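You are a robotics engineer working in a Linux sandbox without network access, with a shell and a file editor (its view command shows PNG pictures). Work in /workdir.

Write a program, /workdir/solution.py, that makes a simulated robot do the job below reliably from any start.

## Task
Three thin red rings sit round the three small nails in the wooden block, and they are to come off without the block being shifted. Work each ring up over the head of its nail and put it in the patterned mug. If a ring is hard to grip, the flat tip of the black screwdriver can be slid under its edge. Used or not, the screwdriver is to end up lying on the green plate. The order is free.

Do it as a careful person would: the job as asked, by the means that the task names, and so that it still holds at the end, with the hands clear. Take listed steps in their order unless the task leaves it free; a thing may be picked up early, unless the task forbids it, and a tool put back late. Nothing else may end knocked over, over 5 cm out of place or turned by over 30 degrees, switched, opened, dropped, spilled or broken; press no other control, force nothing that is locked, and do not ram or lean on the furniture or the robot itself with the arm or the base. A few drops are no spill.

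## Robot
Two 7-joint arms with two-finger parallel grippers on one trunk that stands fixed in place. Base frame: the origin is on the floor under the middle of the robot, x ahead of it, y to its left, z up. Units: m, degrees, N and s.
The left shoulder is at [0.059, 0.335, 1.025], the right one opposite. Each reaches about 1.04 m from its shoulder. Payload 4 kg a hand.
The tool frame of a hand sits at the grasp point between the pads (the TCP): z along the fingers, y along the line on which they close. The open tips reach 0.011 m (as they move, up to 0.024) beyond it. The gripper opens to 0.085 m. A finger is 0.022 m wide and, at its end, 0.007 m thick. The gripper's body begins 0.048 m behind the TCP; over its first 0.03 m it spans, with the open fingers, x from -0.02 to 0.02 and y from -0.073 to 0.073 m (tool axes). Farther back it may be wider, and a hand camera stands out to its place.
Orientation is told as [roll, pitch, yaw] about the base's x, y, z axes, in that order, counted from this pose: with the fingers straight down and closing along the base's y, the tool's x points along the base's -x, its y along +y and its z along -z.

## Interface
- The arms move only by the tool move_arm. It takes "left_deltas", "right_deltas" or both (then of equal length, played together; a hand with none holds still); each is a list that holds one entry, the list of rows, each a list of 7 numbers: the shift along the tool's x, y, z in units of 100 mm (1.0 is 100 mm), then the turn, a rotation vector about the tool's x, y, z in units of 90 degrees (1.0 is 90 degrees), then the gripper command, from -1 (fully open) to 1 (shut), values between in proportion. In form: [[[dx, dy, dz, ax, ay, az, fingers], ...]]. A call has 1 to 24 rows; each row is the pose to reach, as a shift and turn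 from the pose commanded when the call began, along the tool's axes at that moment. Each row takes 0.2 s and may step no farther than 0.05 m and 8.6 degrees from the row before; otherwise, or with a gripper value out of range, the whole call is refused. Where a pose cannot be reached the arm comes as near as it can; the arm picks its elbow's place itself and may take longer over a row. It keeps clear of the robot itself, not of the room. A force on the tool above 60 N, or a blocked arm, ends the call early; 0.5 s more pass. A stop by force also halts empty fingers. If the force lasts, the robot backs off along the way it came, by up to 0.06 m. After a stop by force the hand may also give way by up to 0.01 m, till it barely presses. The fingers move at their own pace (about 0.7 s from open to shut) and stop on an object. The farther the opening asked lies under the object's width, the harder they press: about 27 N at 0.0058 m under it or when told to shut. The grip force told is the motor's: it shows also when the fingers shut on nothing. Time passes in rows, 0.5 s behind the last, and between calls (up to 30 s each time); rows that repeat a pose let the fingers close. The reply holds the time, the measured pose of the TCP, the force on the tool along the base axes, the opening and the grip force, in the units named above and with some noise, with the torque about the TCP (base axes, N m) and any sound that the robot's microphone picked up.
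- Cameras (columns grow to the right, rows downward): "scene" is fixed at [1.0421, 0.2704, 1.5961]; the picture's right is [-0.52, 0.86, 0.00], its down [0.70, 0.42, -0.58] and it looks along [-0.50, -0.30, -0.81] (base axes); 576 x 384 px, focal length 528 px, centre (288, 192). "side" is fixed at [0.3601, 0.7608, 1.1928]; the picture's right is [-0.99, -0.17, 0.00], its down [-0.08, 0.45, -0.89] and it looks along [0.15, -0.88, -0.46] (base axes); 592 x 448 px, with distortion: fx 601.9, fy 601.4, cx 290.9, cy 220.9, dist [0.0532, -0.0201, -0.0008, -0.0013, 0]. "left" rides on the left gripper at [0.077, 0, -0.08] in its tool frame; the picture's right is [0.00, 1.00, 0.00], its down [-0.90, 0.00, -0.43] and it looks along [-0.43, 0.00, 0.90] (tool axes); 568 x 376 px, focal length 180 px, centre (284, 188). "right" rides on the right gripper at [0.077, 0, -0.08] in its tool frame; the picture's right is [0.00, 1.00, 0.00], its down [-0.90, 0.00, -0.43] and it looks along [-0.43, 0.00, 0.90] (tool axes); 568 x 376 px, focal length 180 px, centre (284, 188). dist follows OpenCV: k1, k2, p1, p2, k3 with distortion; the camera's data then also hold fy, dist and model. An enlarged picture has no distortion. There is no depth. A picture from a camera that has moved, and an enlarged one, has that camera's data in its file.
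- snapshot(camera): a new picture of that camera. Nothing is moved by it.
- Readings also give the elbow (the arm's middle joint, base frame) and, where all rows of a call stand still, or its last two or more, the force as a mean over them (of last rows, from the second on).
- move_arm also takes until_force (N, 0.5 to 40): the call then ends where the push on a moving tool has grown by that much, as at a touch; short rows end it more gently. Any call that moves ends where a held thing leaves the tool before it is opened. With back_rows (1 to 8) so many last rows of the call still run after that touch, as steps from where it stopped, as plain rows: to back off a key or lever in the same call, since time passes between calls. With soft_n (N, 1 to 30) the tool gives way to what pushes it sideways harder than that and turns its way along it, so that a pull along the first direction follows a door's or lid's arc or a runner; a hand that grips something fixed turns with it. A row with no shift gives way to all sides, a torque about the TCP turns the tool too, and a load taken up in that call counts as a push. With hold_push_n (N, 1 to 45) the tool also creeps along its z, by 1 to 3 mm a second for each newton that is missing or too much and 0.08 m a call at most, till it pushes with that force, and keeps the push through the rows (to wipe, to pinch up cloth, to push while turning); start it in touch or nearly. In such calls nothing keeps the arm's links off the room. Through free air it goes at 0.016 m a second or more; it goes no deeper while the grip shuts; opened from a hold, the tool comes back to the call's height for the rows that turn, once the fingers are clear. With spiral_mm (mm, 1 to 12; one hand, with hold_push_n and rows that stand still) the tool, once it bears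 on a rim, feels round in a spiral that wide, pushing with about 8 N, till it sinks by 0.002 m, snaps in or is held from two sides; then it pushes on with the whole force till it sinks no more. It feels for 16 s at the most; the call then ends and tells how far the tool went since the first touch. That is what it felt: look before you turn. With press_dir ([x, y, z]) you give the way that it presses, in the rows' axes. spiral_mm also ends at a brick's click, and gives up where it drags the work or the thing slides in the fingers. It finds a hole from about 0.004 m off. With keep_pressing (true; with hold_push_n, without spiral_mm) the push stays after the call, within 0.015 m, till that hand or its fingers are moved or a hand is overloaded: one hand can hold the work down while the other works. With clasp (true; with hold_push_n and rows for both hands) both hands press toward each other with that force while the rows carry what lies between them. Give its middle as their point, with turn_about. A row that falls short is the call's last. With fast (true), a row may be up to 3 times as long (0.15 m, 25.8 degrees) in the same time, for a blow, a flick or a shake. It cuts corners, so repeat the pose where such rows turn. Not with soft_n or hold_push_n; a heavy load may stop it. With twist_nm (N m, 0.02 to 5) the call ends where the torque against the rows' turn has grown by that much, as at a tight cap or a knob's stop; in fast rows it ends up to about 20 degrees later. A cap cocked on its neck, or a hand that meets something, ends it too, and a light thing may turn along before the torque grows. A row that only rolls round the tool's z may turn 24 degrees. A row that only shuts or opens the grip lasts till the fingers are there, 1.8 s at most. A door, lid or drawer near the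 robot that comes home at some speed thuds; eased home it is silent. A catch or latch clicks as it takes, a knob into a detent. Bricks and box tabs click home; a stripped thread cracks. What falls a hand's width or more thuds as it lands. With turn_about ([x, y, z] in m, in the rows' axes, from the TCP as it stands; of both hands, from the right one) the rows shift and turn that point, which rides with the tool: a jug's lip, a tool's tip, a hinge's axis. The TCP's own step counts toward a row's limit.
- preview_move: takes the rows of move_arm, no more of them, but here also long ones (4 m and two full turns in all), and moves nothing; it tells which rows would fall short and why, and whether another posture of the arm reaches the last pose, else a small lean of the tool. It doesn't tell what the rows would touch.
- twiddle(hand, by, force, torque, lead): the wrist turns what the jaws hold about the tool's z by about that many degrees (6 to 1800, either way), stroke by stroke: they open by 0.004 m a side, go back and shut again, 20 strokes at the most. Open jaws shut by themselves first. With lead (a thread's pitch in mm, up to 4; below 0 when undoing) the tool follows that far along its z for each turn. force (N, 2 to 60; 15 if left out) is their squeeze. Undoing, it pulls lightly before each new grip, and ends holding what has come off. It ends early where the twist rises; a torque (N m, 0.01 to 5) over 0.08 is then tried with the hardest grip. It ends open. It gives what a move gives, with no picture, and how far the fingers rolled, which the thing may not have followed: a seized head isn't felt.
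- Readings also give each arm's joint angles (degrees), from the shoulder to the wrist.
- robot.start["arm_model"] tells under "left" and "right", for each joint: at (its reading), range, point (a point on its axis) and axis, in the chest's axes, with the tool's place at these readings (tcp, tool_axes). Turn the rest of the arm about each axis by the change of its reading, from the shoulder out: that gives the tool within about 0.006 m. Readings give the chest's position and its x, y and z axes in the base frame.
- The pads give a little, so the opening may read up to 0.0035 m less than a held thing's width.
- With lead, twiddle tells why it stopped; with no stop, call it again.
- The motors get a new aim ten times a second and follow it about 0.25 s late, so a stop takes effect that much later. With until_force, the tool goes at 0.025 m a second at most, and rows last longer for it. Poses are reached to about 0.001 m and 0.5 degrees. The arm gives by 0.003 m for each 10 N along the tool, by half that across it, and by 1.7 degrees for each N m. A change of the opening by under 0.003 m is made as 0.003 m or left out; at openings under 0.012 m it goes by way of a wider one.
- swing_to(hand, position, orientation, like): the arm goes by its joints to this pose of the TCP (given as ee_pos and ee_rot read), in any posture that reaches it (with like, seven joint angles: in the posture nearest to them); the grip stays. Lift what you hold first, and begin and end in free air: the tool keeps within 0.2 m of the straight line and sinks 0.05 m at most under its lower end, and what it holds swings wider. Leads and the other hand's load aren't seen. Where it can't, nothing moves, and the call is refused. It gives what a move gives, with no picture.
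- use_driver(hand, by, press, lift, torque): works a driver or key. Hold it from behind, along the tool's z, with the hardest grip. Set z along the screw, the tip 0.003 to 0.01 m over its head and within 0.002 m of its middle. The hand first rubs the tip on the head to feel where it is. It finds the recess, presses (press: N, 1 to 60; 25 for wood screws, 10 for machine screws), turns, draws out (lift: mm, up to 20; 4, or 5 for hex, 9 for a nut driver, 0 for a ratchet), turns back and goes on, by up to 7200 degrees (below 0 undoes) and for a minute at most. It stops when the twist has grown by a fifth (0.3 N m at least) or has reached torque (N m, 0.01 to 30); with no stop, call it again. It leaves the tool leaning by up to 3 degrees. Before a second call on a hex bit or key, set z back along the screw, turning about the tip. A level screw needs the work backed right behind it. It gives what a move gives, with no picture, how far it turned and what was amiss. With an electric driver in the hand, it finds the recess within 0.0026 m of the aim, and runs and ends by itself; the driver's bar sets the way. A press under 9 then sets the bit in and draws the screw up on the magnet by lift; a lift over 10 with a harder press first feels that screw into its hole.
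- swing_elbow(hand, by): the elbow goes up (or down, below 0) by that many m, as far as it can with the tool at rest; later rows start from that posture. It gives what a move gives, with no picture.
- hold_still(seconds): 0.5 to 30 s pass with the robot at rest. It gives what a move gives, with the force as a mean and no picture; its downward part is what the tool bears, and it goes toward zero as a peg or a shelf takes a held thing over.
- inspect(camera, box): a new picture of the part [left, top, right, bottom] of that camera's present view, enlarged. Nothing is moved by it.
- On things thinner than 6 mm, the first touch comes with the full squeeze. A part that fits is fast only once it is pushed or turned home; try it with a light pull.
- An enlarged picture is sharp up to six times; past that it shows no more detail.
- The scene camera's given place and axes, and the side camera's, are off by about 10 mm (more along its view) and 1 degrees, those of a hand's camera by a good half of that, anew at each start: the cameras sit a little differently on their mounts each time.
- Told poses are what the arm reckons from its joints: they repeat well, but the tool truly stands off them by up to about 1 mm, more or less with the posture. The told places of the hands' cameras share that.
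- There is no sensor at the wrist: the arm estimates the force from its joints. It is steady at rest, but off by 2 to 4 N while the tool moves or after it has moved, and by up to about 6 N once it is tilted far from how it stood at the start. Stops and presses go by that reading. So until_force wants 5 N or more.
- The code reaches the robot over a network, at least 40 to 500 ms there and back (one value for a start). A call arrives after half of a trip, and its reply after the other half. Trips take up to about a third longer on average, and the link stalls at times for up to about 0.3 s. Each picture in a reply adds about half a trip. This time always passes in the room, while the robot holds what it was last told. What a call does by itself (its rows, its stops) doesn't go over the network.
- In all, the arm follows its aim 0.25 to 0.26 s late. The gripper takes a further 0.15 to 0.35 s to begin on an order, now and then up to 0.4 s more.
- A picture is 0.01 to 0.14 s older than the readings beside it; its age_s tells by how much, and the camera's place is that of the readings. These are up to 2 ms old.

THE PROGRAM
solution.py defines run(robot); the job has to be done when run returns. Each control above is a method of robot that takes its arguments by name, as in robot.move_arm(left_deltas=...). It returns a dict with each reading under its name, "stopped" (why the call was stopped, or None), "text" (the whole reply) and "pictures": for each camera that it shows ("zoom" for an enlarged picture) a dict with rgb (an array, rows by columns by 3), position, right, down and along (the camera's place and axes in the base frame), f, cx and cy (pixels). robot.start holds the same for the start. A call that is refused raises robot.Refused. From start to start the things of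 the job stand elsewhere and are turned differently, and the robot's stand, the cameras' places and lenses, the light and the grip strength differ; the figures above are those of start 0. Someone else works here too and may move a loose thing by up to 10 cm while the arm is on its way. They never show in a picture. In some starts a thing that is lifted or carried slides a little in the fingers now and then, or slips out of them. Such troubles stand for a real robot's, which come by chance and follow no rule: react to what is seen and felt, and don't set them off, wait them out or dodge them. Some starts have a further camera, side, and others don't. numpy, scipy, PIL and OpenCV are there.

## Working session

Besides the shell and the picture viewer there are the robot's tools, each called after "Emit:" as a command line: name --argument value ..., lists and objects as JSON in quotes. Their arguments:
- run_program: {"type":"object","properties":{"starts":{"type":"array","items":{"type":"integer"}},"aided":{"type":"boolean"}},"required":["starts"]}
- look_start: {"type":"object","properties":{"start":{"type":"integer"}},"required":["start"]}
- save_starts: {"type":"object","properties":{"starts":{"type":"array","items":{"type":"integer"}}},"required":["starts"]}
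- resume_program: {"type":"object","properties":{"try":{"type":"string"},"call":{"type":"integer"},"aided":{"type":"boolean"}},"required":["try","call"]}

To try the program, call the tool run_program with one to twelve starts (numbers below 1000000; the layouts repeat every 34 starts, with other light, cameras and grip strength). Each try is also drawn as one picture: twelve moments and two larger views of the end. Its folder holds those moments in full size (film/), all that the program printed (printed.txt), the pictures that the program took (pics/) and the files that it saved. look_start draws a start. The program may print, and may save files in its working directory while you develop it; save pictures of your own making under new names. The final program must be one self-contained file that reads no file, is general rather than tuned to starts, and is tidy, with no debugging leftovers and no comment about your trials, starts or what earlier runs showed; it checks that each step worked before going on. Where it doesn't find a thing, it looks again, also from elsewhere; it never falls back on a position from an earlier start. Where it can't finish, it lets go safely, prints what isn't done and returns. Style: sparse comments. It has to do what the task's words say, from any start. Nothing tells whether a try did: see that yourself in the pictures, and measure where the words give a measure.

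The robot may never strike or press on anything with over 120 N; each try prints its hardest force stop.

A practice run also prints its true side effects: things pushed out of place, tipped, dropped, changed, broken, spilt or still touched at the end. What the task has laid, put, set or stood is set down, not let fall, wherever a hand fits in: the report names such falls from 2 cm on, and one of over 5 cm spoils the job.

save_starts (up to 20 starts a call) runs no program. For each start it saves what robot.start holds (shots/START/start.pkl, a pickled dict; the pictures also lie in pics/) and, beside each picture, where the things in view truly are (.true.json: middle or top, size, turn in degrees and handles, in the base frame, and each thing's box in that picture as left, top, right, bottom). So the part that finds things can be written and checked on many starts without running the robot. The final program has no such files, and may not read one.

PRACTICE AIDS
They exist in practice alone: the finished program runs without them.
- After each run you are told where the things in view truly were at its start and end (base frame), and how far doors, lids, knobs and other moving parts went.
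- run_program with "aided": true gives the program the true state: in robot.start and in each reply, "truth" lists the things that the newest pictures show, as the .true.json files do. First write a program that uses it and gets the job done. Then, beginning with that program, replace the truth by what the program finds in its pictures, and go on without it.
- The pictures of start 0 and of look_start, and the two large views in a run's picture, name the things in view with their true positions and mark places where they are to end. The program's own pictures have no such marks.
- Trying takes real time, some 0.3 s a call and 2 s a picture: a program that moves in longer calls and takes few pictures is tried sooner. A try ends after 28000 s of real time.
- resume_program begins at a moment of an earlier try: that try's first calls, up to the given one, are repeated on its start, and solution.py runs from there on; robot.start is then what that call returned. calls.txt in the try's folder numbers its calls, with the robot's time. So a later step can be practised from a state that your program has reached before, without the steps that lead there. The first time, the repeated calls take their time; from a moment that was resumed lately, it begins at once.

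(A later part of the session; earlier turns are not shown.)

Emit:
run_program --starts '[2086,2087,2088,2089,2090,2091,2092,2093,2094,2095,2096,2097]'

```text
start 2086: the program ran to its end; ended at 200 s after 173 calls; force stops 0; side effects: none; picture: runs/050_start2086/film.png
truly, at the start (base frame, m): hose washer middle [0.516, 0.134, 0.749], turned -135.0 degrees; mug middle [0.64, 0.203, 0.698], turned 99.0 degrees; hose washer middle [0.573, 0.078, 0.749], turned -135.0 degrees; hose washer middle [0.629, 0.021, 0.749], turned -90.0 degrees; flat screwdriver middle [0.501, 0.033, 0.673], turned 134.0 degrees; plate middle [0.799, -0.106, 0.669], turned -135.0 degrees; first nail middle [0.516, 0.134, 0.761], slid to 0.0 (shut 0.0, open 0.022); third nail middle [0.629, 0.021, 0.761], slid to 0.0 (shut 0.0, open 0.022); second nail middle [0.573, 0.078, 0.761], slid to 0.0 (shut 0.0, open 0.022); blocking with nails middle [0.573, 0.078, 0.702], turned -135.0 degrees; kettle lid middle [0.834, 0.416, 0.873], turned to -0.0 degrees (shut 0.0, open 82.0); kettle switch middle [0.724, 0.41, 0.696], turned to 0.0 degrees (shut 0.0, open 14.0); kettle middle [0.822, 0.391, 0.772], turned -115.0 degrees
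truly, at the end (base frame, m): hose washer middle [0.642, 0.19, 0.669], turned -129.0 degrees; mug middle [0.64, 0.205, 0.698], turned 98.0 degrees; hose washer middle [0.643, 0.19, 0.666], turned -130.0 degrees; hose washer middle [0.643, 0.19, 0.673], turned -72.0 degrees; flat screwdriver middle [0.806, -0.109, 0.688], turned -46.0 degrees; plate middle [0.8, -0.106, 0.669], turned -136.0 degrees; first nail middle [0.516, 0.134, 0.761], slid to 0.0 (shut 0.0, open 0.022); second nail middle [0.573, 0.078, 0.761], slid to -0.0 (shut 0.0, open 0.022)
truly, parts that move: first nail slides from 0 (shut) to 22 (open) mm: 0 at the start, 0 to 0 on the way, 0 at the end; third nail slides from 0 (shut) to 22 (open) mm: 0 at the start, 0 to 0 on the way, 0 at the end; second nail slides from 0 (shut) to 22 (open) mm: 0 at the start, 0 to 0 on the way, -0 at the end; kettle lid turns from 0 (shut) to 82 (open) degrees: -0 at the start, -0 to -0 on the way, -0 at the end; kettle switch turns from 0 (shut) to 14 (open) degrees: 0 at the start, 0 to 0 on the way, 0 at the end; microwave time dial turns from 0 (shut) to 330 (open) degrees: -0 at the start, -0 to -0 on the way, -0 at the end

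start 2087: the program ran to its end; ended at 275 s after 239 calls; force stops 0; side effects: none; picture: runs/050_start2087/film.png
truly, at the start (base frame, m): hose washer middle [0.481, 0.099, 0.749], turned -135.0 degrees; mug middle [0.715, 0.083, 0.698], turned 69.0 degrees; hose washer middle [0.537, 0.043, 0.749], turned -135.0 degrees; hose washer middle [0.594, -0.014, 0.749], turned -90.0 degrees; flat screwdriver middle [0.434, -0.037, 0.673], turned -50.0 degrees; plate middle [0.776, -0.187, 0.669], turned 129.0 degrees; first nail middle [0.481, 0.099, 0.761], slid to 0.0 (shut 0.0, open 0.022); second nail middle [0.537, 0.043, 0.761], slid to 0.0 (shut 0.0, open 0.022); third nail middle [0.594, -0.014, 0.761], slid to 0.0 (shut 0.0, open 0.022); blocking with nails middle [0.537, 0.043, 0.702], turned -135.0 degrees; kettle lid middle [0.799, 0.381, 0.873], turned to -0.0 degrees (shut 0.0, open 82.0); kettle switch middle [0.689, 0.375, 0.696], turned to 0.0 degrees (shut 0.0, open 14.0); kettle middle [0.786, 0.356, 0.772], turned -115.0 degrees
truly, at the end (base frame, m): hose washer middle [0.707, 0.069, 0.672], turned -127.0 degrees; mug middle [0.713, 0.083, 0.698], turned 69.0 degrees; hose washer middle [0.707, 0.069, 0.668], turned -121.0 degrees; hose washer middle [0.692, 0.068, 0.666], turned -79.0 degrees; flat screwdriver middle [0.792, -0.187, 0.687], turned 0.0 degrees; plate middle [0.778, -0.186, 0.669], turned 129.0 degrees; first nail middle [0.481, 0.099, 0.761], slid to 0.0 (shut 0.0, open 0.022); second nail middle [0.537, 0.043, 0.761], slid to -0.0 (shut 0.0, open 0.022); kettle lid middle [0.798, 0.381, 0.873], turned to -0.0 degrees (shut 0.0, open 82.0)
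truly, parts that move: first nail slides from 0 (shut) to 22 (open) mm: 0 at the start, 0 to 0 on the way, 0 at the end; second nail slides from 0 (shut) to 22 (open) mm: 0 at the start, 0 to 0 on the way, -0 at the end; third nail slides from 0 (shut) to 22 (open) mm: 0 at the start, 0 to 0 on the way, 0 at the end; kettle lid turns from 0 (shut) to 82 (open) degrees: -0 at the start, -0 to -0 on the way, -0 at the end; kettle switch turns from 0 (shut) to 14 (open) degrees: 0 at the start, 0 to 0 on the way, 0 at the end
Setback: the fingers met something on the way to the handle.
Setback: the right arm stopped: stopped in row 5 (right hand): the held thing left the tool; the commanded pose is now the measured one.
Setback: the left arm stopped: stopped in row 9 (left hand): the held thing left the tool; the commanded pose is now the measured one.

start 2088: the program ran to its end; ended at 271 s after 226 calls; force stops 0; side effects: none; picture: runs/050_start2088/film.png
truly, at the start (base frame, m): hose washer middle [0.481, 0.099, 0.749], turned -135.0 degrees; mug middle [0.582, 0.216, 0.698], turned 124.0 degrees; hose washer middle [0.537, 0.043, 0.749], turned -135.0 degrees; hose washer middle [0.594, -0.014, 0.749], turned -90.0 degrees; flat screwdriver middle [0.483, -0.063, 0.673], turned -65.0 degrees; plate middle [0.796, -0.169, 0.669], turned -109.0 degrees; first nail middle [0.481, 0.099, 0.761], slid to 0.0 (shut 0.0, open 0.022); third nail middle [0.594, -0.014, 0.761], slid to 0.0 (shut 0.0, open 0.022); second nail middle [0.537, 0.043, 0.761], slid to 0.0 (shut 0.0, open 0.022); kettle lid middle [0.799, 0.381, 0.873], turned to -0.0 degrees (shut 0.0, open 82.0); blocking with nails middle [0.537, 0.043, 0.702], turned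 -135.0 degrees; kettle switch middle [0.689, 0.375, 0.696], turned to 0.0 degrees (shut 0.0, open 14.0); kettle middle [0.786, 0.356, 0.772], turned -115.0 degrees
truly, at the end (base frame, m): hose washer middle [0.587, 0.199, 0.666], turned -153.0 degrees; mug middle [0.584, 0.218, 0.698], turned 124.0 degrees; hose washer middle [0.594, 0.209, 0.669], turned -124.0 degrees; hose washer middle [0.593, 0.207, 0.673], turned -78.0 degrees; flat screwdriver middle [0.801, -0.172, 0.686], turned -42.0 degrees; plate middle [0.797, -0.17, 0.669], turned -110.0 degrees; first nail middle [0.481, 0.099, 0.761], slid to 0.0 (shut 0.0, open 0.022); second nail middle [0.537, 0.043, 0.761], slid to -0.0 (shut 0.0, open 0.022); kettle lid middle [0.798, 0.381, 0.873], turned to -0.0 degrees (shut 0.0, open 82.0)
truly, parts that move: first nail slides from 0 (shut) to 22 (open) mm: 0 at the start, 0 to 0 on the way, 0 at the end; third nail slides from 0 (shut) to 22 (open) mm: 0 at the start, 0 to 0 on the way, -0 at the end; second nail slides from 0 (shut) to 22 (open) mm: 0 at the start, 0 to 0 on the way, -0 at the end; kettle lid turns from 0 (shut) to 82 (open) degrees: -0 at the start, -0 to -0 on the way, -0 at the end; kettle switch turns from 0 (shut) to 14 (open) degrees: 0 at the start, 0 to 0 on the way, 0 at the end; microwave time dial turns from 0 (shut) to 330 (open) degrees: -0 at the start, -0 to -0 on the way, -0 at the end
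Setback: the right arm stopped: stopped in row 9 (right hand): the held thing left the tool; the commanded pose is now the measured one.

start 2089: the program ran to its end; ended at 178 s after 165 calls; force stops 0; side effects: none; picture: runs/050_start2089/film.png
truly, at the start (base frame, m): hose washer middle [0.516, 0.134, 0.749], turned -135.0 degrees; mug middle [0.769, 0.148, 0.698], turned 64.0 degrees; hose washer middle [0.573, 0.078, 0.749], turned -135.0 degrees; hose washer middle [0.629, 0.021, 0.749], turned -90.0 degrees; flat screwdriver middle [0.609, -0.132, 0.673], turned -44.0 degrees; plate middle [0.822, -0.13, 0.669], turned -45.0 degrees; first nail middle [0.516, 0.134, 0.761], slid to 0.0 (shut 0.0, open 0.022); second nail middle [0.573, 0.078, 0.761], slid to 0.0 (shut 0.0, open 0.022); third nail middle [0.629, 0.021, 0.761], slid to 0.0 (shut 0.0, open 0.022); blocking with nails middle [0.573, 0.078, 0.702], turned -135.0 degrees; kettle lid middle [0.834, 0.416, 0.873], turned to -0.0 degrees (shut 0.0, open 82.0); kettle switch middle [0.724, 0.41, 0.696], turned to 0.0 degrees (shut 0.0, open 14.0)
truly, at the end (base frame, m): hose washer middle [0.76, 0.123, 0.672], turned -129.0 degrees; mug middle [0.769, 0.148, 0.698], turned 63.0 degrees; hose washer middle [0.763, 0.134, 0.669], turned -121.0 degrees; hose washer middle [0.764, 0.134, 0.666], turned -89.0 degrees; flat screwdriver middle [0.828, -0.118, 0.687], turned 75.0 degrees; plate middle [0.822, -0.13, 0.669], turned -45.0 degrees; first nail middle [0.516, 0.135, 0.761], slid to 0.0 (shut 0.0, open 0.022); second nail middle [0.573, 0.078, 0.761], slid to -0.0 (shut 0.0, open 0.022)
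truly, parts that move: first nail slides from 0 (shut) to 22 (open) mm: 0 at the start, 0 to 0 on the way, 0 at the end; second nail slides from 0 (shut) to 22 (open) mm: 0 at the start, 0 to 0 on the way, -0 at the end; third nail slides from 0 (shut) to 22 (open) mm: 0 at the start, 0 to 0 on the way, -0 at the end; kettle lid turns from 0 (shut) to 82 (open) degrees: -0 at the start, -0 to -0 on the way, -0 at the end; kettle switch turns from 0 (shut) to 14 (open) degrees: 0 at the start, 0 to 0 on the way, 0 at the end; microwave time dial turns from 0 (shut) to 330 (open) degrees: -0 at the start, -0 to -0 on the way, -0 at the end

start 2090: the program ran to its end; ended at 221 s after 164 calls; force stops 0; side effects: none; picture: runs/050_start2090/film.png
truly, at the start (base frame, m): hose washer middle [0.516, 0.064, 0.749], turned -135.0 degrees; mug middle [0.567, 0.23, 0.698], turned -3.0 degrees; hose washer middle [0.573, 0.007, 0.749], turned -135.0 degrees; hose washer middle [0.629, -0.049, 0.749], turned -90.0 degrees; flat screwdriver middle [0.501, -0.054, 0.673], turned -51.0 degrees; plate middle [0.829, -0.185, 0.669], turned 136.0 degrees; first nail middle [0.516, 0.064, 0.761], slid to 0.0 (shut 0.0, open 0.022); second nail middle [0.573, 0.007, 0.761], slid to 0.0 (shut 0.0, open 0.022); blocking with nails middle [0.573, 0.007, 0.702], turned -135.0 degrees; third nail middle [0.629, -0.049, 0.761], slid to 0.0 (shut 0.0, open 0.022); kettle lid middle [0.834, 0.345, 0.873], turned to -0.0 degrees (shut 0.0, open 82.0); kettle switch middle [0.724, 0.339, 0.696], turned to 0.0 degrees (shut 0.0, open 14.0); kettle middle [0.822, 0.32, 0.772], turned -115.0 degrees; plywood board middle [0.799, 0.092, 0.649], turned -135.0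 degrees
truly, at the end (base frame, m): hose washer middle [0.55, 0.231, 0.666], turned -150.0 degrees; mug middle [0.567, 0.23, 0.698], turned -4.0 degrees; hose washer middle [0.549, 0.23, 0.669], turned -112.0 degrees; hose washer middle [0.551, 0.232, 0.673], turned -68.0 degrees; flat screwdriver middle [0.834, -0.193, 0.687], turned -44.0 degrees; plate middle [0.829, -0.185, 0.669], turned 136.0 degrees; first nail middle [0.516, 0.064, 0.761], slid to -0.0 (shut 0.0, open 0.022); takeout box middle [0.29, 0.658, 0.76], turned -45.0 degrees
truly, parts that move: first nail slides from 0 (shut) to 22 (open) mm: 0 at the start, 0 to 0 on the way, -0 at the end; second nail slides from 0 (shut) to 22 (open) mm: 0 at the start, 0 to 0 on the way, 0 at the end; third nail slides from 0 (shut) to 22 (open) mm: 0 at the start, 0 to 0 on the way, 0 at the end; kettle lid turns from 0 (shut) to 82 (open) degrees: -0 at the start, -0 to -0 on the way, -0 at the end; kettle switch turns from 0 (shut) to 14 (open) degrees: 0 at the start, 0 to 0 on the way, 0 at the end; microwave time dial turns from 0 (shut) to 330 (open) degrees: -0 at the start, -0 to -0 on the way, -0 at the end

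start 2091: the program ran to its end; ended at 270 s after 194 calls; force stops 0; side effects: none; picture: runs/050_start2091/film.png
truly, at the start (base frame, m): hose washer middle [0.445, 0.134, 0.749], turned -135.0 degrees; mug middle [0.581, 0.25, 0.698], turned 9.0 degrees; hose washer middle [0.502, 0.078, 0.749], turned -135.0 degrees; hose washer middle [0.559, 0.021, 0.749], turned -90.0 degrees; flat screwdriver middle [0.593, -0.203, 0.673], turned 136.0 degrees; plate middle [0.734, -0.068, 0.669], turned -131.0 degrees; first nail middle [0.445, 0.134, 0.761], slid to 0.0 (shut 0.0, open 0.022); second nail middle [0.502, 0.078, 0.761], slid to 0.0 (shut 0.0, open 0.022); third nail middle [0.559, 0.021, 0.761], slid to 0.0 (shut 0.0, open 0.022); blocking with nails middle [0.502, 0.078, 0.702], turned -135.0 degrees; kettle lid middle [0.763, 0.416, 0.873], turned to -0.0 degrees (shut 0.0, open 82.0); kettle switch middle [0.653, 0.41, 0.696], turned to 0.0 degrees (shut 0.0, open 14.0); kettle middle [0.751, 0.391, 0.772], turned -115.0 degrees; plywood board middle [0.728, 0.163, 0.649], turned -135.0 degrees
truly, at the end (base frame, m): hose washer middle [0.565, 0.246, 0.666], turned -113.0 degrees; mug middle [0.581, 0.249, 0.698], turned 9.0 degrees; hose washer middle [0.565, 0.247, 0.669], turned -122.0 degrees; hose washer middle [0.565, 0.247, 0.673], turned -69.0 degrees; flat screwdriver middle [0.739, -0.055, 0.687], turned 75.0 degrees; plate middle [0.733, -0.067, 0.669], turned -132.0 degrees; first nail middle [0.445, 0.135, 0.761], slid to -0.0 (shut 0.0, open 0.022); second nail middle [0.502, 0.078, 0.761], slid to -0.0 (shut 0.0, open 0.022); kettle lid middle [0.763, 0.416, 0.873], turned to -0.0 degrees (shut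 0.0, open 82.0); blocking with nails middle [0.502, 0.078, 0.702], turned -135.0 degrees; kettle switch middle [0.653, 0.41, 0.696], turned to 0.0 degrees (shut 0.0, open 14.0)
truly, parts that move: first nail slides from 0 (shut) to 22 (open) mm: 0 at the start, 0 to 0 on the way, -0 at the end; second nail slides from 0 (shut) to 22 (open) mm: 0 at the start, 0 to 0 on the way, -0 at the end; third nail slides from 0 (shut) to 22 (open) mm: 0 at the start, 0 to 0 on the way, -0 at the end; kettle lid turns from 0 (shut) to 82 (open) degrees: -0 at the start, -0 to -0 on the way, -0 at the end; kettle switch turns from 0 (shut) to 14 (open) degrees: 0 at the start, 0 to 0 on the way, 0 at the end; microwave time dial turns from 0 (shut) to 330 (open) degrees: -0 at the start, -0 to -0 on the way, -0 at the end
Setback: the handle is not between the fingers.

start 2092: the program ran to its end; ended at 188 s after 165 calls; force stops 0; side effects: none; picture: runs/050_start2092/film.png
truly, at the start (base frame, m): hose washer middle [0.481, 0.099, 0.749], turned -135.0 degrees; mug middle [0.552, 0.189, 0.698], turned 65.0 degrees; hose washer middle [0.537, 0.043, 0.749], turned -135.0 degrees; hose washer middle [0.594, -0.014, 0.749], turned -90.0 degrees; flat screwdriver middle [0.509, -0.085, 0.673], turned -45.0 degrees; plate middle [0.764, -0.141, 0.669], turned -135.0 degrees; third nail middle [0.594, -0.014, 0.761], slid to 0.0 (shut 0.0, open 0.022); first nail middle [0.481, 0.099, 0.761], slid to 0.0 (shut 0.0, open 0.022); second nail middle [0.537, 0.043, 0.761], slid to 0.0 (shut 0.0, open 0.022); blocking with nails middle [0.537, 0.043, 0.702], turned -135.0 degrees; kettle lid middle [0.799, 0.381, 0.873], turned to -0.0 degrees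 (shut 0.0, open 82.0); kettle switch middle [0.689, 0.375, 0.696], turned to 0.0 degrees (shut 0.0, open 14.0)
truly, at the end (base frame, m): hose washer middle [0.545, 0.175, 0.666], turned -149.0 degrees; mug middle [0.552, 0.189, 0.698], turned 65.0 degrees; hose washer middle [0.545, 0.176, 0.669], turned -121.0 degrees; hose washer middle [0.544, 0.176, 0.673], turned -71.0 degrees; flat screwdriver middle [0.779, -0.142, 0.687], turned 2.0 degrees; plate middle [0.765, -0.141, 0.669], turned -136.0 degrees; first nail middle [0.481, 0.099, 0.761], slid to 0.0 (shut 0.0, open 0.022); second nail middle [0.537, 0.043, 0.761], slid to -0.0 (shut 0.0, open 0.022)
truly, parts that move: third nail slides from 0 (shut) to 22 (open) mm: 0 at the start, 0 to 0 on the way, -0 at the end; first nail slides from 0 (shut) to 22 (open) mm: 0 at the start, 0 to 0 on the way, 0 at the end; second nail slides from 0 (shut) to 22 (open) mm: 0 at the start, 0 to 0 on the way, -0 at the end; kettle lid turns from 0 (shut) to 82 (open) degrees: -0 at the start, -0 to -0 on the way, -0 at the end; kettle switch turns from 0 (shut) to 14 (open) degrees: 0 at the start, 0 to 0 on the way, 0 at the end; microwave time dial turns from 0 (shut) to 330 (open) degrees: -0 at the start, -0 to -0 on the way, -0 at the end

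start 2093: the program ran to its end; ended at 238 s after 189 calls; force stops 0; side effects: none; picture: runs/050_start2093/film.png
truly, at the start (base frame, m): hose washer middle [0.481, 0.099, 0.749], turned -135.0 degrees; mug middle [0.52, 0.299, 0.698], turned -129.0 degrees; hose washer middle [0.537, 0.043, 0.749], turned -135.0 degrees; hose washer middle [0.594, -0.014, 0.749], turned -90.0 degrees; flat screwdriver middle [0.499, -0.116, 0.673], turned 133.0 degrees; plate middle [0.763, -0.152, 0.669], turned -136.0 degrees; first nail middle [0.481, 0.099, 0.761], slid to 0.0 (shut 0.0, open 0.022); third nail middle [0.594, -0.014, 0.761], slid to 0.0 (shut 0.0, open 0.022); second nail middle [0.537, 0.043, 0.761], slid to 0.0 (shut 0.0, open 0.022); blocking with nails middle [0.537, 0.043, 0.702], turned -135.0 degrees; kettle lid middle [0.799, 0.381, 0.873], turned to -0.0 degrees (shut 0.0, open 82.0); kettle switch middle [0.689, 0.375, 0.696], turned to 0.0 degrees (shut 0.0, open 14.0); kettle middle [0.786, 0.356, 0.772], turned -115.0 degrees; plywood board middle [0.764, 0.127, 0.649], turned -135.0 degrees
truly, at the end (base frame, m): hose washer middle [0.529, 0.312, 0.666], turned -150.0 degrees; mug middle [0.52, 0.299, 0.698], turned -128.0 degrees; hose washer middle [0.529, 0.312, 0.669], turned -106.0 degrees; hose washer middle [0.528, 0.313, 0.673], turned -49.0 degrees; flat screwdriver middle [0.768, -0.138, 0.687], turned 74.0 degrees; plate middle [0.763, -0.152, 0.669], turned -136.0 degrees; first nail middle [0.481, 0.099, 0.761], slid to -0.0 (shut 0.0, open 0.022); second nail middle [0.537, 0.043, 0.761], slid to -0.0 (shut 0.0, open 0.022); kettle lid middle [0.798, 0.381, 0.873], turned to -0.0 degrees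 (shut 0.0, open 82.0)
truly, parts that move: first nail slides from 0 (shut) to 22 (open) mm: 0 at the start, 0 to 0 on the way, -0 at the end; third nail slides from 0 (shut) to 22 (open) mm: 0 at the start, 0 to 0 on the way, 0 at the end; second nail slides from 0 (shut) to 22 (open) mm: 0 at the start, 0 to 0 on the way, -0 at the end; kettle lid turns from 0 (shut) to 82 (open) degrees: -0 at the start, -0 to -0 on the way, -0 at the end; kettle switch turns from 0 (shut) to 14 (open) degrees: 0 at the start, 0 to 0 on the way, 0 at the end; microwave time dial turns from 0 (shut) to 330 (open) degrees: -0 at the start, -0 to -0 on the way, -0 at the end
Setback: the screwdriver is no longer where it was.

start 2094: the program ran to its end; ended at 205 s after 168 calls; force stops 0; side effects: none; picture: runs/050_start2094/film.png
truly, at the start (base frame, m): hose washer middle [0.516, 0.064, 0.749], turned -135.0 degrees; mug middle [0.714, 0.143, 0.698], turned 36.0 degrees; hose washer middle [0.573, 0.007, 0.749], turned -135.0 degrees; hose washer middle [0.629, -0.049, 0.749], turned -90.0 degrees; flat screwdriver middle [0.467, -0.024, 0.673], turned 129.0 degrees; plate middle [0.774, -0.232, 0.669], turned 75.0 degrees; first nail middle [0.516, 0.064, 0.761], slid to 0.0 (shut 0.0, open 0.022); third nail middle [0.629, -0.049, 0.761], slid to 0.0 (shut 0.0, open 0.022); second nail middle [0.573, 0.007, 0.761], slid to 0.0 (shut 0.0, open 0.022); blocking with nails middle [0.573, 0.007, 0.702], turned -135.0 degrees; kettle lid middle [0.834, 0.345, 0.873], turned to -0.0 degrees (shut 0.0, open 82.0); kettle switch middle [0.724, 0.339, 0.696], turned to 0.0 degrees (shut 0.0, open 14.0)
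truly, at the end (base frame, m): hose washer middle [0.702, 0.137, 0.673], turned -115.0 degrees; mug middle [0.715, 0.144, 0.698], turned 34.0 degrees; hose washer middle [0.703, 0.137, 0.666], turned -151.0 degrees; hose washer middle [0.702, 0.138, 0.669], turned -71.0 degrees; flat screwdriver middle [0.779, -0.23, 0.688], turned 44.0 degrees; plate middle [0.774, -0.232, 0.669], turned 75.0 degrees; first nail middle [0.516, 0.064, 0.761], slid to 0.0 (shut 0.0, open 0.022); takeout box middle [0.29, 0.658, 0.76], turned -45.0 degrees
truly, parts that move: first nail slides from 0 (shut) to 22 (open) mm: 0 at the start, 0 to 0 on the way, 0 at the end; third nail slides from 0 (shut) to 22 (open) mm: 0 at the start, 0 to 0 on the way, -0 at the end; second nail slides from 0 (shut) to 22 (open) mm: 0 at the start, 0 to 0 on the way, 0 at the end; kettle lid turns from 0 (shut) to 82 (open) degrees: -0 at the start, -0 to -0 on the way, -0 at the end; kettle switch turns from 0 (shut) to 14 (open) degrees: 0 at the start, 0 to 0 on the way, 0 at the end; microwave time dial turns from 0 (shut) to 330 (open) degrees: -0 at the start, -0 to -0 on the way, -0 at the end

start 2095: the program ran to its end; ended at 258 s after 195 calls; force stops 0; side effects: none; picture: runs/050_start2095/film.png
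truly, at the start (base frame, m): hose washer middle [0.481, 0.028, 0.749], turned -135.0 degrees; mug middle [0.638, 0.068, 0.698], turned 101.0 degrees; hose washer middle [0.537, -0.028, 0.749], turned -135.0 degrees; hose washer middle [0.594, -0.085, 0.749], turned -90.0 degrees; flat screwdriver middle [0.479, -0.139, 0.673], turned 119.0 degrees; plate middle [0.747, -0.266, 0.669], turned 104.0 degrees; first nail middle [0.481, 0.028, 0.761], slid to 0.0 (shut 0.0, open 0.022); second nail middle [0.537, -0.028, 0.761], slid to 0.0 (shut 0.0, open 0.022); third nail middle [0.594, -0.085, 0.761], slid to 0.0 (shut 0.0, open 0.022); blocking with nails middle [0.537, -0.028, 0.702], turned -135.0 degrees; kettle lid middle [0.799, 0.31, 0.873], turned to -0.0 degrees (shut 0.0, open 82.0); kettle switch middle [0.689, 0.304, 0.696], turned to 0.0 degrees (shut 0.0, open 14.0); kettle middle [0.786, 0.285, 0.772], turned -115.0 degrees; plywood board middle [0.764, 0.057, 0.649], turned -135.0 degrees
truly, at the end (base frame, m): hose washer middle [0.641, 0.054, 0.673], turned -123.0 degrees; mug middle [0.638, 0.068, 0.698], turned 101.0 degrees; hose washer middle [0.641, 0.054, 0.666], turned -167.0 degrees; hose washer middle [0.641, 0.054, 0.669], turned -76.0 degrees; flat screwdriver middle [0.536, -0.156, 0.673], turned 113.0 degrees; plate middle [0.747, -0.266, 0.669], turned 104.0 degrees; first nail middle [0.481, 0.028, 0.761], slid to 0.0 (shut 0.0, open 0.022); third nail middle [0.594, -0.085, 0.761], slid to 0.0 (shut 0.0, open 0.022); second nail middle [0.537, -0.029, 0.761], slid to 0.0 (shut 0.0, open 0.022)
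truly, parts that move: first nail slides from 0 (shut) to 22 (open) mm: 0 at the start, 0 to 0 on the way, 0 at the end; second nail slides from 0 (shut) to 22 (open) mm: 0 at the start, 0 to 0 on the way, 0 at the end; third nail slides from 0 (shut) to 22 (open) mm: 0 at the start, 0 to 0 on the way, 0 at the end; kettle lid turns from 0 (shut) to 82 (open) degrees: -0 at the start, -0 to -0 on the way, -0 at the end; kettle switch turns from 0 (shut) to 14 (open) degrees: 0 at the start, 0 to 0 on the way, 0 at the end; microwave time dial turns from 0 (shut) to 330 (open) degrees: -0 at the start, -0 to -0 on the way, -0 at the end
Setback: the fingers met something on the way to the handle.
Setback: the right arm has no clear way.
Setback: the right arm has no clear way.
Setback: the right arm has no clear way.
Setback: the right arm has no clear way.
Setback: the right arm has no clear way.
Setback: the right arm has no clear way.
Setback: the right arm has no clear way.
Setback: the right arm has no clear way.
Setback: the right arm has no clear way.
Setback: the left arm has no clear way.
Setback: the left arm has no clear way.
Setback: the left arm has no clear way.
Setback: the left arm has no clear way.
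Setback: the left arm has no clear way.
Not done: the screwdriver is not known to lie on the plate.

start 2096: the program ran to its end; ended at 205 s after 187 calls; force stops 0; side effects: none; picture: runs/050_start2096/film.png
truly, at the start (base frame, m): hose washer middle [0.481, 0.028, 0.749], turned -135.0 degrees; mug middle [0.648, 0.105, 0.698], turned 168.0 degrees; hose washer middle [0.537, -0.028, 0.749], turned -135.0 degrees; hose washer middle [0.594, -0.085, 0.749], turned -90.0 degrees; flat screwdriver middle [0.471, -0.13, 0.673], turned 138.0 degrees; plate middle [0.775, -0.287, 0.669], turned 39.0 degrees; first nail middle [0.481, 0.028, 0.761], slid to 0.0 (shut 0.0, open 0.022); second nail middle [0.537, -0.028, 0.761], slid to 0.0 (shut 0.0, open 0.022); kettle lid middle [0.799, 0.31, 0.873], turned to -0.0 degrees (shut 0.0, open 82.0); third nail middle [0.594, -0.085, 0.761], slid to 0.0 (shut 0.0, open 0.022); kettle switch middle [0.689, 0.304, 0.696], turned to 0.0 degrees (shut 0.0, open 14.0); blocking with nails middle [0.537, -0.028, 0.702], turned -135.0 degrees; kettle middle [0.786, 0.285, 0.772], turned -115.0 degrees
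truly, at the end (base frame, m): hose washer middle [0.666, 0.082, 0.675], turned 53.0 degrees; mug middle [0.649, 0.105, 0.698], turned 168.0 degrees; hose washer middle [0.663, 0.104, 0.666], turned -157.0 degrees; hose washer middle [0.663, 0.104, 0.669], turned -69.0 degrees; flat screwdriver middle [0.786, -0.279, 0.687], turned 57.0 degrees; plate middle [0.776, -0.286, 0.669], turned 39.0 degrees; takeout box middle [0.254, 0.622, 0.76], turned -45.0 degrees; first nail middle [0.481, 0.029, 0.761], slid to -0.0 (shut 0.0, open 0.022); third nail middle [0.594, -0.085, 0.761], slid to 0.0 (shut 0.0, open 0.022); second nail middle [0.537, -0.028, 0.761], slid to -0.0 (shut 0.0, open 0.022); kettle lid middle [0.799, 0.31, 0.873], turned to -0.0 degrees (shut 0.0, open 82.0)
truly, parts that move: first nail slides from 0 (shut) to 22 (open) mm: 0 at the start, 0 to 0 on the way, -0 at the end; second nail slides from 0 (shut) to 22 (open) mm: 0 at the start, 0 to 0 on the way, -0 at the end; kettle lid turns from 0 (shut) to 82 (open) degrees: -0 at the start, -0 to -0 on the way, -0 at the end; third nail slides from 0 (shut) to 22 (open) mm: 0 at the start, 0 to 0 on the way, 0 at the end; kettle switch turns from 0 (shut) to 14 (open) degrees: 0 at the start, 0 to 0 on the way, 0 at the end; microwave time dial turns from 0 (shut) to 330 (open) degrees: -0 at the start, -0 to -0 on the way, -0 at the end
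Setback: the left arm stopped: stopped in row 8 (left hand): the held thing left the tool; the commanded pose is now the measured one.
Not sure: a ring slipped and was not found again. It may have fallen into the mug.

start 2097: the program ran to its end; ended at 264 s after 164 calls; force stops 0; side effects: none; picture: runs/050_start2097/film.png
truly, at the start (base frame, m): hose washer middle [0.481, 0.099, 0.749], turned -135.0 degrees; mug middle [0.696, 0.071, 0.698], turned -179.0 degrees; hose washer middle [0.537, 0.043, 0.749], turned -135.0 degrees; hose washer middle [0.594, -0.014, 0.749], turned -90.0 degrees; flat screwdriver middle [0.509, -0.085, 0.673], turned -45.0 degrees; plate middle [0.764, -0.141, 0.669], turned -135.0 degrees; first nail middle [0.481, 0.099, 0.761], slid to 0.0 (shut 0.0, open 0.022); second nail middle [0.537, 0.043, 0.761], slid to 0.0 (shut 0.0, open 0.022); blocking with nails middle [0.537, 0.043, 0.702], turned -135.0 degrees; third nail middle [0.594, -0.014, 0.761], slid to 0.0 (shut 0.0, open 0.022); kettle lid middle [0.799, 0.381, 0.873], turned to -0.0 degrees (shut 0.0, open 82.0); kettle switch middle [0.689, 0.375, 0.696], turned to 0.0 degrees (shut 0.0, open 14.0); kettle middle [0.786, 0.356, 0.772], turned -115.0 degrees; plywood board middle [0.764, 0.127, 0.649], turned -135.0 degrees
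truly, at the end (base frame, m): hose washer middle [0.711, 0.071, 0.673], turned -130.0 degrees; mug middle [0.696, 0.071, 0.698], turned -179.0 degrees; hose washer middle [0.712, 0.07, 0.669], turned -122.0 degrees; hose washer middle [0.713, 0.071, 0.666], turned -99.0 degrees; flat screwdriver middle [0.778, -0.141, 0.687], turned 1.0 degrees; plate middle [0.764, -0.141, 0.669], turned -135.0 degrees; first nail middle [0.481, 0.099, 0.761], slid to -0.0 (shut 0.0, open 0.022); second nail middle [0.537, 0.043, 0.761], slid to 0.0 (shut 0.0, open 0.022)
truly, parts that move: first nail slides from 0 (shut) to 22 (open) mm: 0 at the start, 0 to 0 on the way, -0 at the end; second nail slides from 0 (shut) to 22 (open) mm: 0 at the start, 0 to 0 on the way, 0 at the end; third nail slides from 0 (shut) to 22 (open) mm: 0 at the start, 0 to 0 on the way, -0 at the end; kettle lid turns from 0 (shut) to 82 (open) degrees: -0 at the start, -0 to -0 on the way, -0 at the end; kettle switch turns from 0 (shut) to 14 (open) degrees: 0 at the start, 0 to 0 on the way, 0 at the end; microwave time dial turns from 0 (shut) to 330 (open) degrees: -0 at the start, -0 to -0 on the way, -0 at the end
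```

```bash
cd /workdir; ls runs/050_start2095; cat runs/050_start2095/printed.txt; cat runs/050_start2095/calls.txt | head -80
```

```text
calls.txt
film
film.png
pics
printed.txt
solution.py
Setback: the fingers met something on the way to the handle.
Setback: the right arm has no clear way.
Setback: the right arm has no clear way.
Setback: the right arm has no clear way.
Setback: the right arm has no clear way.
Setback: the right arm has no clear way.
Setback: the right arm has no clear way.
Setback: the right arm has no clear way.
Setback: the right arm has no clear way.
Setback: the right arm has no clear way.
Setback: the left arm has no clear way.
Setback: the left arm has no clear way.
Setback: the left arm has no clear way.
Setback: the left arm has no clear way.
Setback: the left arm has no clear way.
Not done: the screwdriver is not known to lie on the plate.
1 0.1 s snapshot
2 0.3 s snapshot
3 0.5 s snapshot
4 3.4 s preview_move
5 5.6 s move_arm
6 5.8 s preview_move
7 9.0 s move_arm
8 9.1 s inspect
9 9.3 s inspect
10 9.6 s preview_move
11 11.6 s move_arm
12 14.2 s swing_elbow
13 14.3 s inspect
14 14.6 s preview_move
15 17.6 s move_arm
16 17.7 s inspect
17 18.0 s preview_move
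18 20.4 s move_arm
19 20.5 s inspect
20 21.3 s preview_move
21 22.7 s move_arm
22 22.8 s inspect
23 23.8 s inspect
24 24.0 s inspect
25 24.2 s inspect
26 26.0 s move_arm
27 26.2 s preview_move
28 28.6 s move_arm
29 28.7 s inspect
30 29.1 s inspect
31 29.4 s inspect
32 30.4 s preview_move
33 31.2 s move_arm
34 36.4 s move_arm
35 38.1 s move_arm
36 39.4 s move_arm
37 39.5 s preview_move
38 41.5 s move_arm
39 41.8 s preview_move
40 43.0 s move_arm
41 43.1 s inspect
42 43.9 s inspect
43 45.3 s inspect
44 45.5 s inspect
45 45.7 s inspect
46 47.0 s move_arm
47 47.3 s preview_move
48 49.2 s move_arm
49 49.4 s inspect
50 49.6 s inspect
51 50.0 s inspect
52 50.8 s preview_move
53 51.6 s move_arm
54 56.8 s move_arm
55 58.3 s move_arm
56 60.0 s move_arm
57 62.3 s move_arm
58 62.4 s snapshot
59 64.3 s move_arm
60 97.3 s move_arm
61 98.4 s move_arm
62 100.0 s move_arm
63 100.2 s preview_move
64 102.4 s move_arm
65 102.5 s preview_move
66 105.5 s move_arm
67 105.7 s preview_move
68 108.5 s move_arm
69 108.7 s inspect
70 109.0 s preview_move
71 110.4 s move_arm
72 110.5 s inspect
73 110.8 s preview_move
74 113.2 s move_arm
75 113.4 s inspect
76 113.7 s preview_move
77 116.8 s move_arm
78 116.9 s inspect
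79 119.5 s move_arm
80 119.8 s preview_move
```

```bash
cd /workdir; cat src/d_bench.py
```

```text
def disc_distance(points, centre, radius, top):
    return np.hypot(np.maximum(apart(points, centre) - radius, 0), np.maximum(points[:, 2] - top, 0))


class Bench:
    """What is known of the things on the table, and the choice of hand poses among them."""

    def __init__(self):
        self.table = 0.0
        self.places = {}
        self.rings = []
        self.mug_handle = None
        self.mishaps = []

    @property
    def cruise(self):
        """A height of the TCP at which the hand passes over all the job's things."""
        return self.table + BLOCK_H + 0.078

    def set_block(self, rings):
        self.table = rings[0, 2] - RING_H / 2 - BLOCK_H
        self.places[BLOCK] = Fit(rings.mean(axis=0), heading(rings[2] - rings[0]))

    def spot(self, kind):
        p = self.places[kind].p
        return at_height(p, (self.ground(p) if kind is DRIVER else self.table) + kind.height)

    def frame(self, kind):
        return Pose(self.spot(kind), turn(self.places[kind].yaw))

    def nails(self):
        return placed(np.outer([-1, 0, 1], [NAIL_PITCH, 0, 0]), self.frame(BLOCK))

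    def ground(self, p):
        return self.table + np.interp(apart(p, self.places[PLATE].p), *PLATE_PROFILE, right=0.0)

    def off_block(self, points):
        top, R = self.frame(BLOCK)
        half = np.array([BLOCK_L, BLOCK_W, BLOCK_H]) / 2
        return norm(np.maximum(np.abs((points - top) @ R + half * UP) - half, 0), axis=-1)

    def ring_place(self, view, pixel):
        """Where a ring seen at this pixel lies: on the block, the plate or the table."""
        p = view.onto(pixel, self.table + BLOCK_H + RING_H / 2)
        if self.off_block(p) > RING_H:
            for _ in range(3):
                p = view.onto(pixel, self.ground(p) + RING_H / 2)
        return p

    def clearance(self, points, at_driver):
        points = points[points[:, 2] < self.cruise]
        mug, (grip, R) = self.spot(MUG), self.frame(DRIVER)
        handle = mug, MUG_R + 0.03
        if self.mug_handle is not None:
            handle = mug + (MUG_R + 0.015) * turn(self.mug_handle)[:, 0], 0.015
        gaps = [self.off_block(points), disc_distance(points, mug, MUG_R, mug[2]),
                disc_distance(points, *handle, mug[2] - 0.01)]
        gaps += [disc_distance(points, nail, HEAD_R, nail[2] + NAIL_H) for nail in self.nails()]
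        gaps += [disc_distance(points, ring.p, RING_R, ring.p[2] + RING_H) for ring in self.rings]
        over_plate = apart(points, self.places[PLATE].p) < PLATE_R + 0.003
        if not at_driver:
            local = (points - grip) @ R
            along = np.clip(local[:, 0], HANDLE_PROFILE[0][0], DRIVER_TIP)
            gaps.append(norm(local - np.outer(along, [1, 0, 0]), axis=1)
                        - np.interp(along, *HANDLE_PROFILE, right=0.004))
        gaps.append(np.where(over_plate, points[:, 2] - self.ground(points), 1.0))
        return np.min(gaps, initial=1.0)

    def hides(self, point, eye):
        sight, mug = np.linspace(point, eye, 16)[2:], self.spot(MUG)
        return min(self.off_block(sight).min(), disc_distance(sight, mug, MUG_R, mug[2]).min()) < 0.008

    def overhang(self, arm, points):
        """A cost for reaching beyond the area spanned by the shoulder and the things: there may be a wall."""
        corners = [placed(block_outline().points, self.frame(BLOCK)), self.spot(MUG) + MUG_R * spokes(8),
                   self.spot(PLATE) + PLATE_R * spokes(16), arm.shoulder + 0.15 * spokes(6),
                   self.spot(DRIVER) + 0.05 * spokes(6)]
        sides = ConvexHull(np.vstack(corners)[:, :2]).equations
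        return max(0, (points[:, :2] @ sides[:, :2].T + sides[:, 2]).max()) / 0.03

    def mistrust(self, poses):
        """A cost for holding the hand as it was held when something went wrong at the same place."""
        return sum(max(0, 3 - angle_between(mishap.R, poses[-1].R) / 30) for mishap in self.mishaps
                   if min(apart(mishap.p, [pose.p for pose in poses[-2:]])) < 0.03)

    def transit(self, arm, poses):
        """Up, across and down to the first pose, then straight on through the others."""
        if apart(arm.pose.p, poses[0].p) < 0.03:
            return poses
        z = min(max(arm.pose.p[2], poses[0].p[2]), self.cruise)
        low = [pose for pose in (arm.pose, poses[0]) if pose.p[2] < z - 0.005]
        return [raised_to(pose, z) for pose in low] + poses

    def costs(self, arm, poses, body, at_driver):
        """The costs of a way, with those that are quick to reckon first."""
        yield arm.effort(poses)
        end = placed(body, poses[-1])
        yield 0.0 if self.clearance(end, at_driver) > 0.002 else np.inf
        yield self.overhang(arm, end) + self.mistrust(poses)
        yield sum(self.overhang(arm, backed(via, WRIST_LENGTH).p[None]) for via in poses[:-2])
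        steps = arm.route(self.transit(arm, poses), 0.02)
        gap = self.clearance(np.vstack([placed(body, pose) for pose in steps]), at_driver)
        yield max(0, 0.008 - gap) / 0.002 if gap > 0.002 else np.inf

    def choose(self, arm, options, body, at_driver=False):
        """Of (cost, poses) options, the best that the arm can follow with room around `body`."""
        queue = sorted((cost, i, poses, self.costs(arm, poses, body, at_driver or arm.load == DRIVER.name))
                       for i, (cost, poses) in enumerate(options))
        refused = []
        while queue and len(refused) < 12:
            cost, i, poses, costs = heapq.heappop(queue)
            if any(angle_between(R, poses[-1].R) < 10 for R in refused):
                continue
            more = next(costs, None)
            if more is None:
                if arm.can_follow(self.transit(arm, poses)):
                    return poses
                refused.append(poses[-1].R)
            elif np.isfinite(more):
                heapq.heappush(queue, (cost + more, i, poses, costs))
        raise NoWay(f"the {arm.name} arm has no clear way")

    def vantage(self, arm, point, z, stance=None, lead=0.045):
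        """A pose at height z with the point ahead of the fingers, and by `lead` toward the camera's side."""
        options = []
        for option in product(range(-180, 180, 20), range(-32, 33, 8), range(-32, 33, 8)):
            if norm(option[1:]) > 36:
                continue
            R = facing(option)
            off = np.subtract(option, option[:1] + (0, 0) if stance is None else stance)
            pose = backed_to(Pose(point - lead * R[:, 0], R), z)
            options.append((abs(wrap(off[0])) / 20 + norm(off[1:]) / 8, [pose]))
        return self.choose(arm, options, arm.body())

    def rest(self, arm):
        """A place high up in front of the arm's own shoulder."""
        return at_height(arm.shoulder + [0.36, 0, 0], self.table + 0.385)

    def rest_plan(self, arm):
        options = [(x / 0.05 + lean / 15, [Pose(self.rest(arm) + [x, 0, 0], facing((yaw, lean, 0)))])
                   for x, yaw, lean in product((-0.03, 0.03), range(-180, 180, 20), (0, 15))]
        return self.choose(arm, options, arm.body())

    def ring_plan(self, arm, ring):
        """Poses over a ring and just short of the surface under it, with both fingertips level."""
        fingers, options = hand_points(RING_OPEN), []
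        yaws = self.places[BLOCK].yaw + np.arange(0, 360, 10)
        if ring.yaw is not None:
            yaws = ring.yaw + np.array([0, 180])
        for yaw, pitch in product(yaws, (-10, -6, -3, 0, 3, 6, 10, 15, 22)):
            R = turn(yaw, pitch) @ DOWN
            if self.hides(ring.p, at_height(ring.p, self.cruise) + R @ arm.mount.p):
                continue
            lowest = (fingers @ R[2]).min()
            for along_pad in (0.0, -0.006, 0.006):
                pinch = R @ [along_pad, 0, tip_reach(RING_OPEN)]
                cost = abs(pitch) / 5 + abs(along_pad) / 0.004 + (pinch[2] - lowest) / 0.001
                ready = Pose(at_height(ring.p - pinch, ring.p[2] - RING_H / 2 + 0.008 - lowest), R)
                if pinch[2] - lowest < 0.0022:
                    options.append((cost, [raised_to(ready, self.cruise), ready]))
        return self.choose(arm, options, fingers)

    def mug_plan(self, arm):
        """Poses with the mug in full view, and with the fingertips just above its mouth."""
        mouth, options = self.spot(MUG), []
        for yaw, pitch in product(range(0, 360, 10), range(-8, 25, 4)):
            R = turn(yaw, pitch) @ DOWN
            centre = mouth - 0.006 * R[:, 2]
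            hover = backed_to(Pose(centre - 0.014 * R[:, 0], R), self.cruise)
            options.append((abs(pitch) / 8, [hover, Pose(at_height(centre, mouth[2] + 0.038), R)]))
        return self.choose(arm, options, arm.body())

    def driver_plan(self, arm, hold):
        """Poses over the screwdriver and astride it, the fingertips as deep as the table allows."""
        (origin, level), fingers, options = self.frame(DRIVER), hand_points(hold.opening), []
        grip = origin + hold.x * level[:, 0]
        for flip, roll, pitch in product((0, 180), range(-30, 31, 3), range(-15, 51, 5)):
            R = level @ turn(flip, 0, roll) @ turn(0, pitch) @ DOWN
            pose = backed_to(Pose(grip, R), grip[2] - HANDLE_R + hold.floor - (fingers @ R[2]).min())
            depth = tip_reach(2 * hold.radius) - norm(pose.p - grip)
            if depth > 0.001:
                cost = max(0, 0.012 - depth) / 0.003 + abs(roll) / 15 + abs(pitch) / 15
                options.append((cost, [backed_to(pose, self.cruise), pose]))
        return self.choose(arm, options, fingers, at_driver=hold is HANDLE)

    def way_out(self):
        """The level shift that leaves room for the fingers between the block and the screwdriver's handle."""
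        grip = self.spot(DRIVER)
        way = max(spokes(24), key=lambda way: self.off_block(grip + 0.01 * way))
        return way * max(DRIVER_ROOM - self.off_block(grip), 0)

    def plate_plan(self, arm):
        """A way to the plate for the screwdriver in the hand: low and round the block where it can be."""
        held, along, options = arm.held, self.frame(BLOCK).R[:, 0], []
        for yaw, roll, pitch in product(range(0, 360, 15), range(-20, 21, 5), (0, -4)):
            R = turn(yaw, pitch, roll) @ held.R.T
            p = self.spot(PLATE) - DRIVER_OFFSET * turn(yaw)[:, 0]
            ready = Pose(at_height(p, self.table + DRIVER_REST + 0.014) - R @ held.p, R)
            if not np.isfinite(arm.effort([ready])):
                continue
            cost = abs(roll) / 8 + abs(pitch) / 4
            for rise, share in ((0.026, 0.0), (0.026, 0.7), (0.026, 1.0), (0.06, 0.0), (0.115, 0.0)):
                hover = shifted(ready, rise * UP)
                corner = shifted(raised_to(arm.pose, hover.p[2]), share * along * (along @ (hover.p - arm.pose.p)))
                options.append((cost + share / 2 + rise / 0.03, [corner, hover, ready]))
            options.append((cost + 5, [arm.pose, backed_to(arm.pose, hover.p[2]), hover, ready]))
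        return self.choose(arm, options, arm.body())

    def driver_on_plate(self):
        ends = placed(np.outer([-0.03, DRIVER_MIDDLE, DRIVER_TIP - 0.03], [1, 0, 0]), self.frame(DRIVER))
        return np.all(apart(ends, self.spot(PLATE)) < [PLATE_R, PLATE_R / 2, PLATE_R + 0.01])
```

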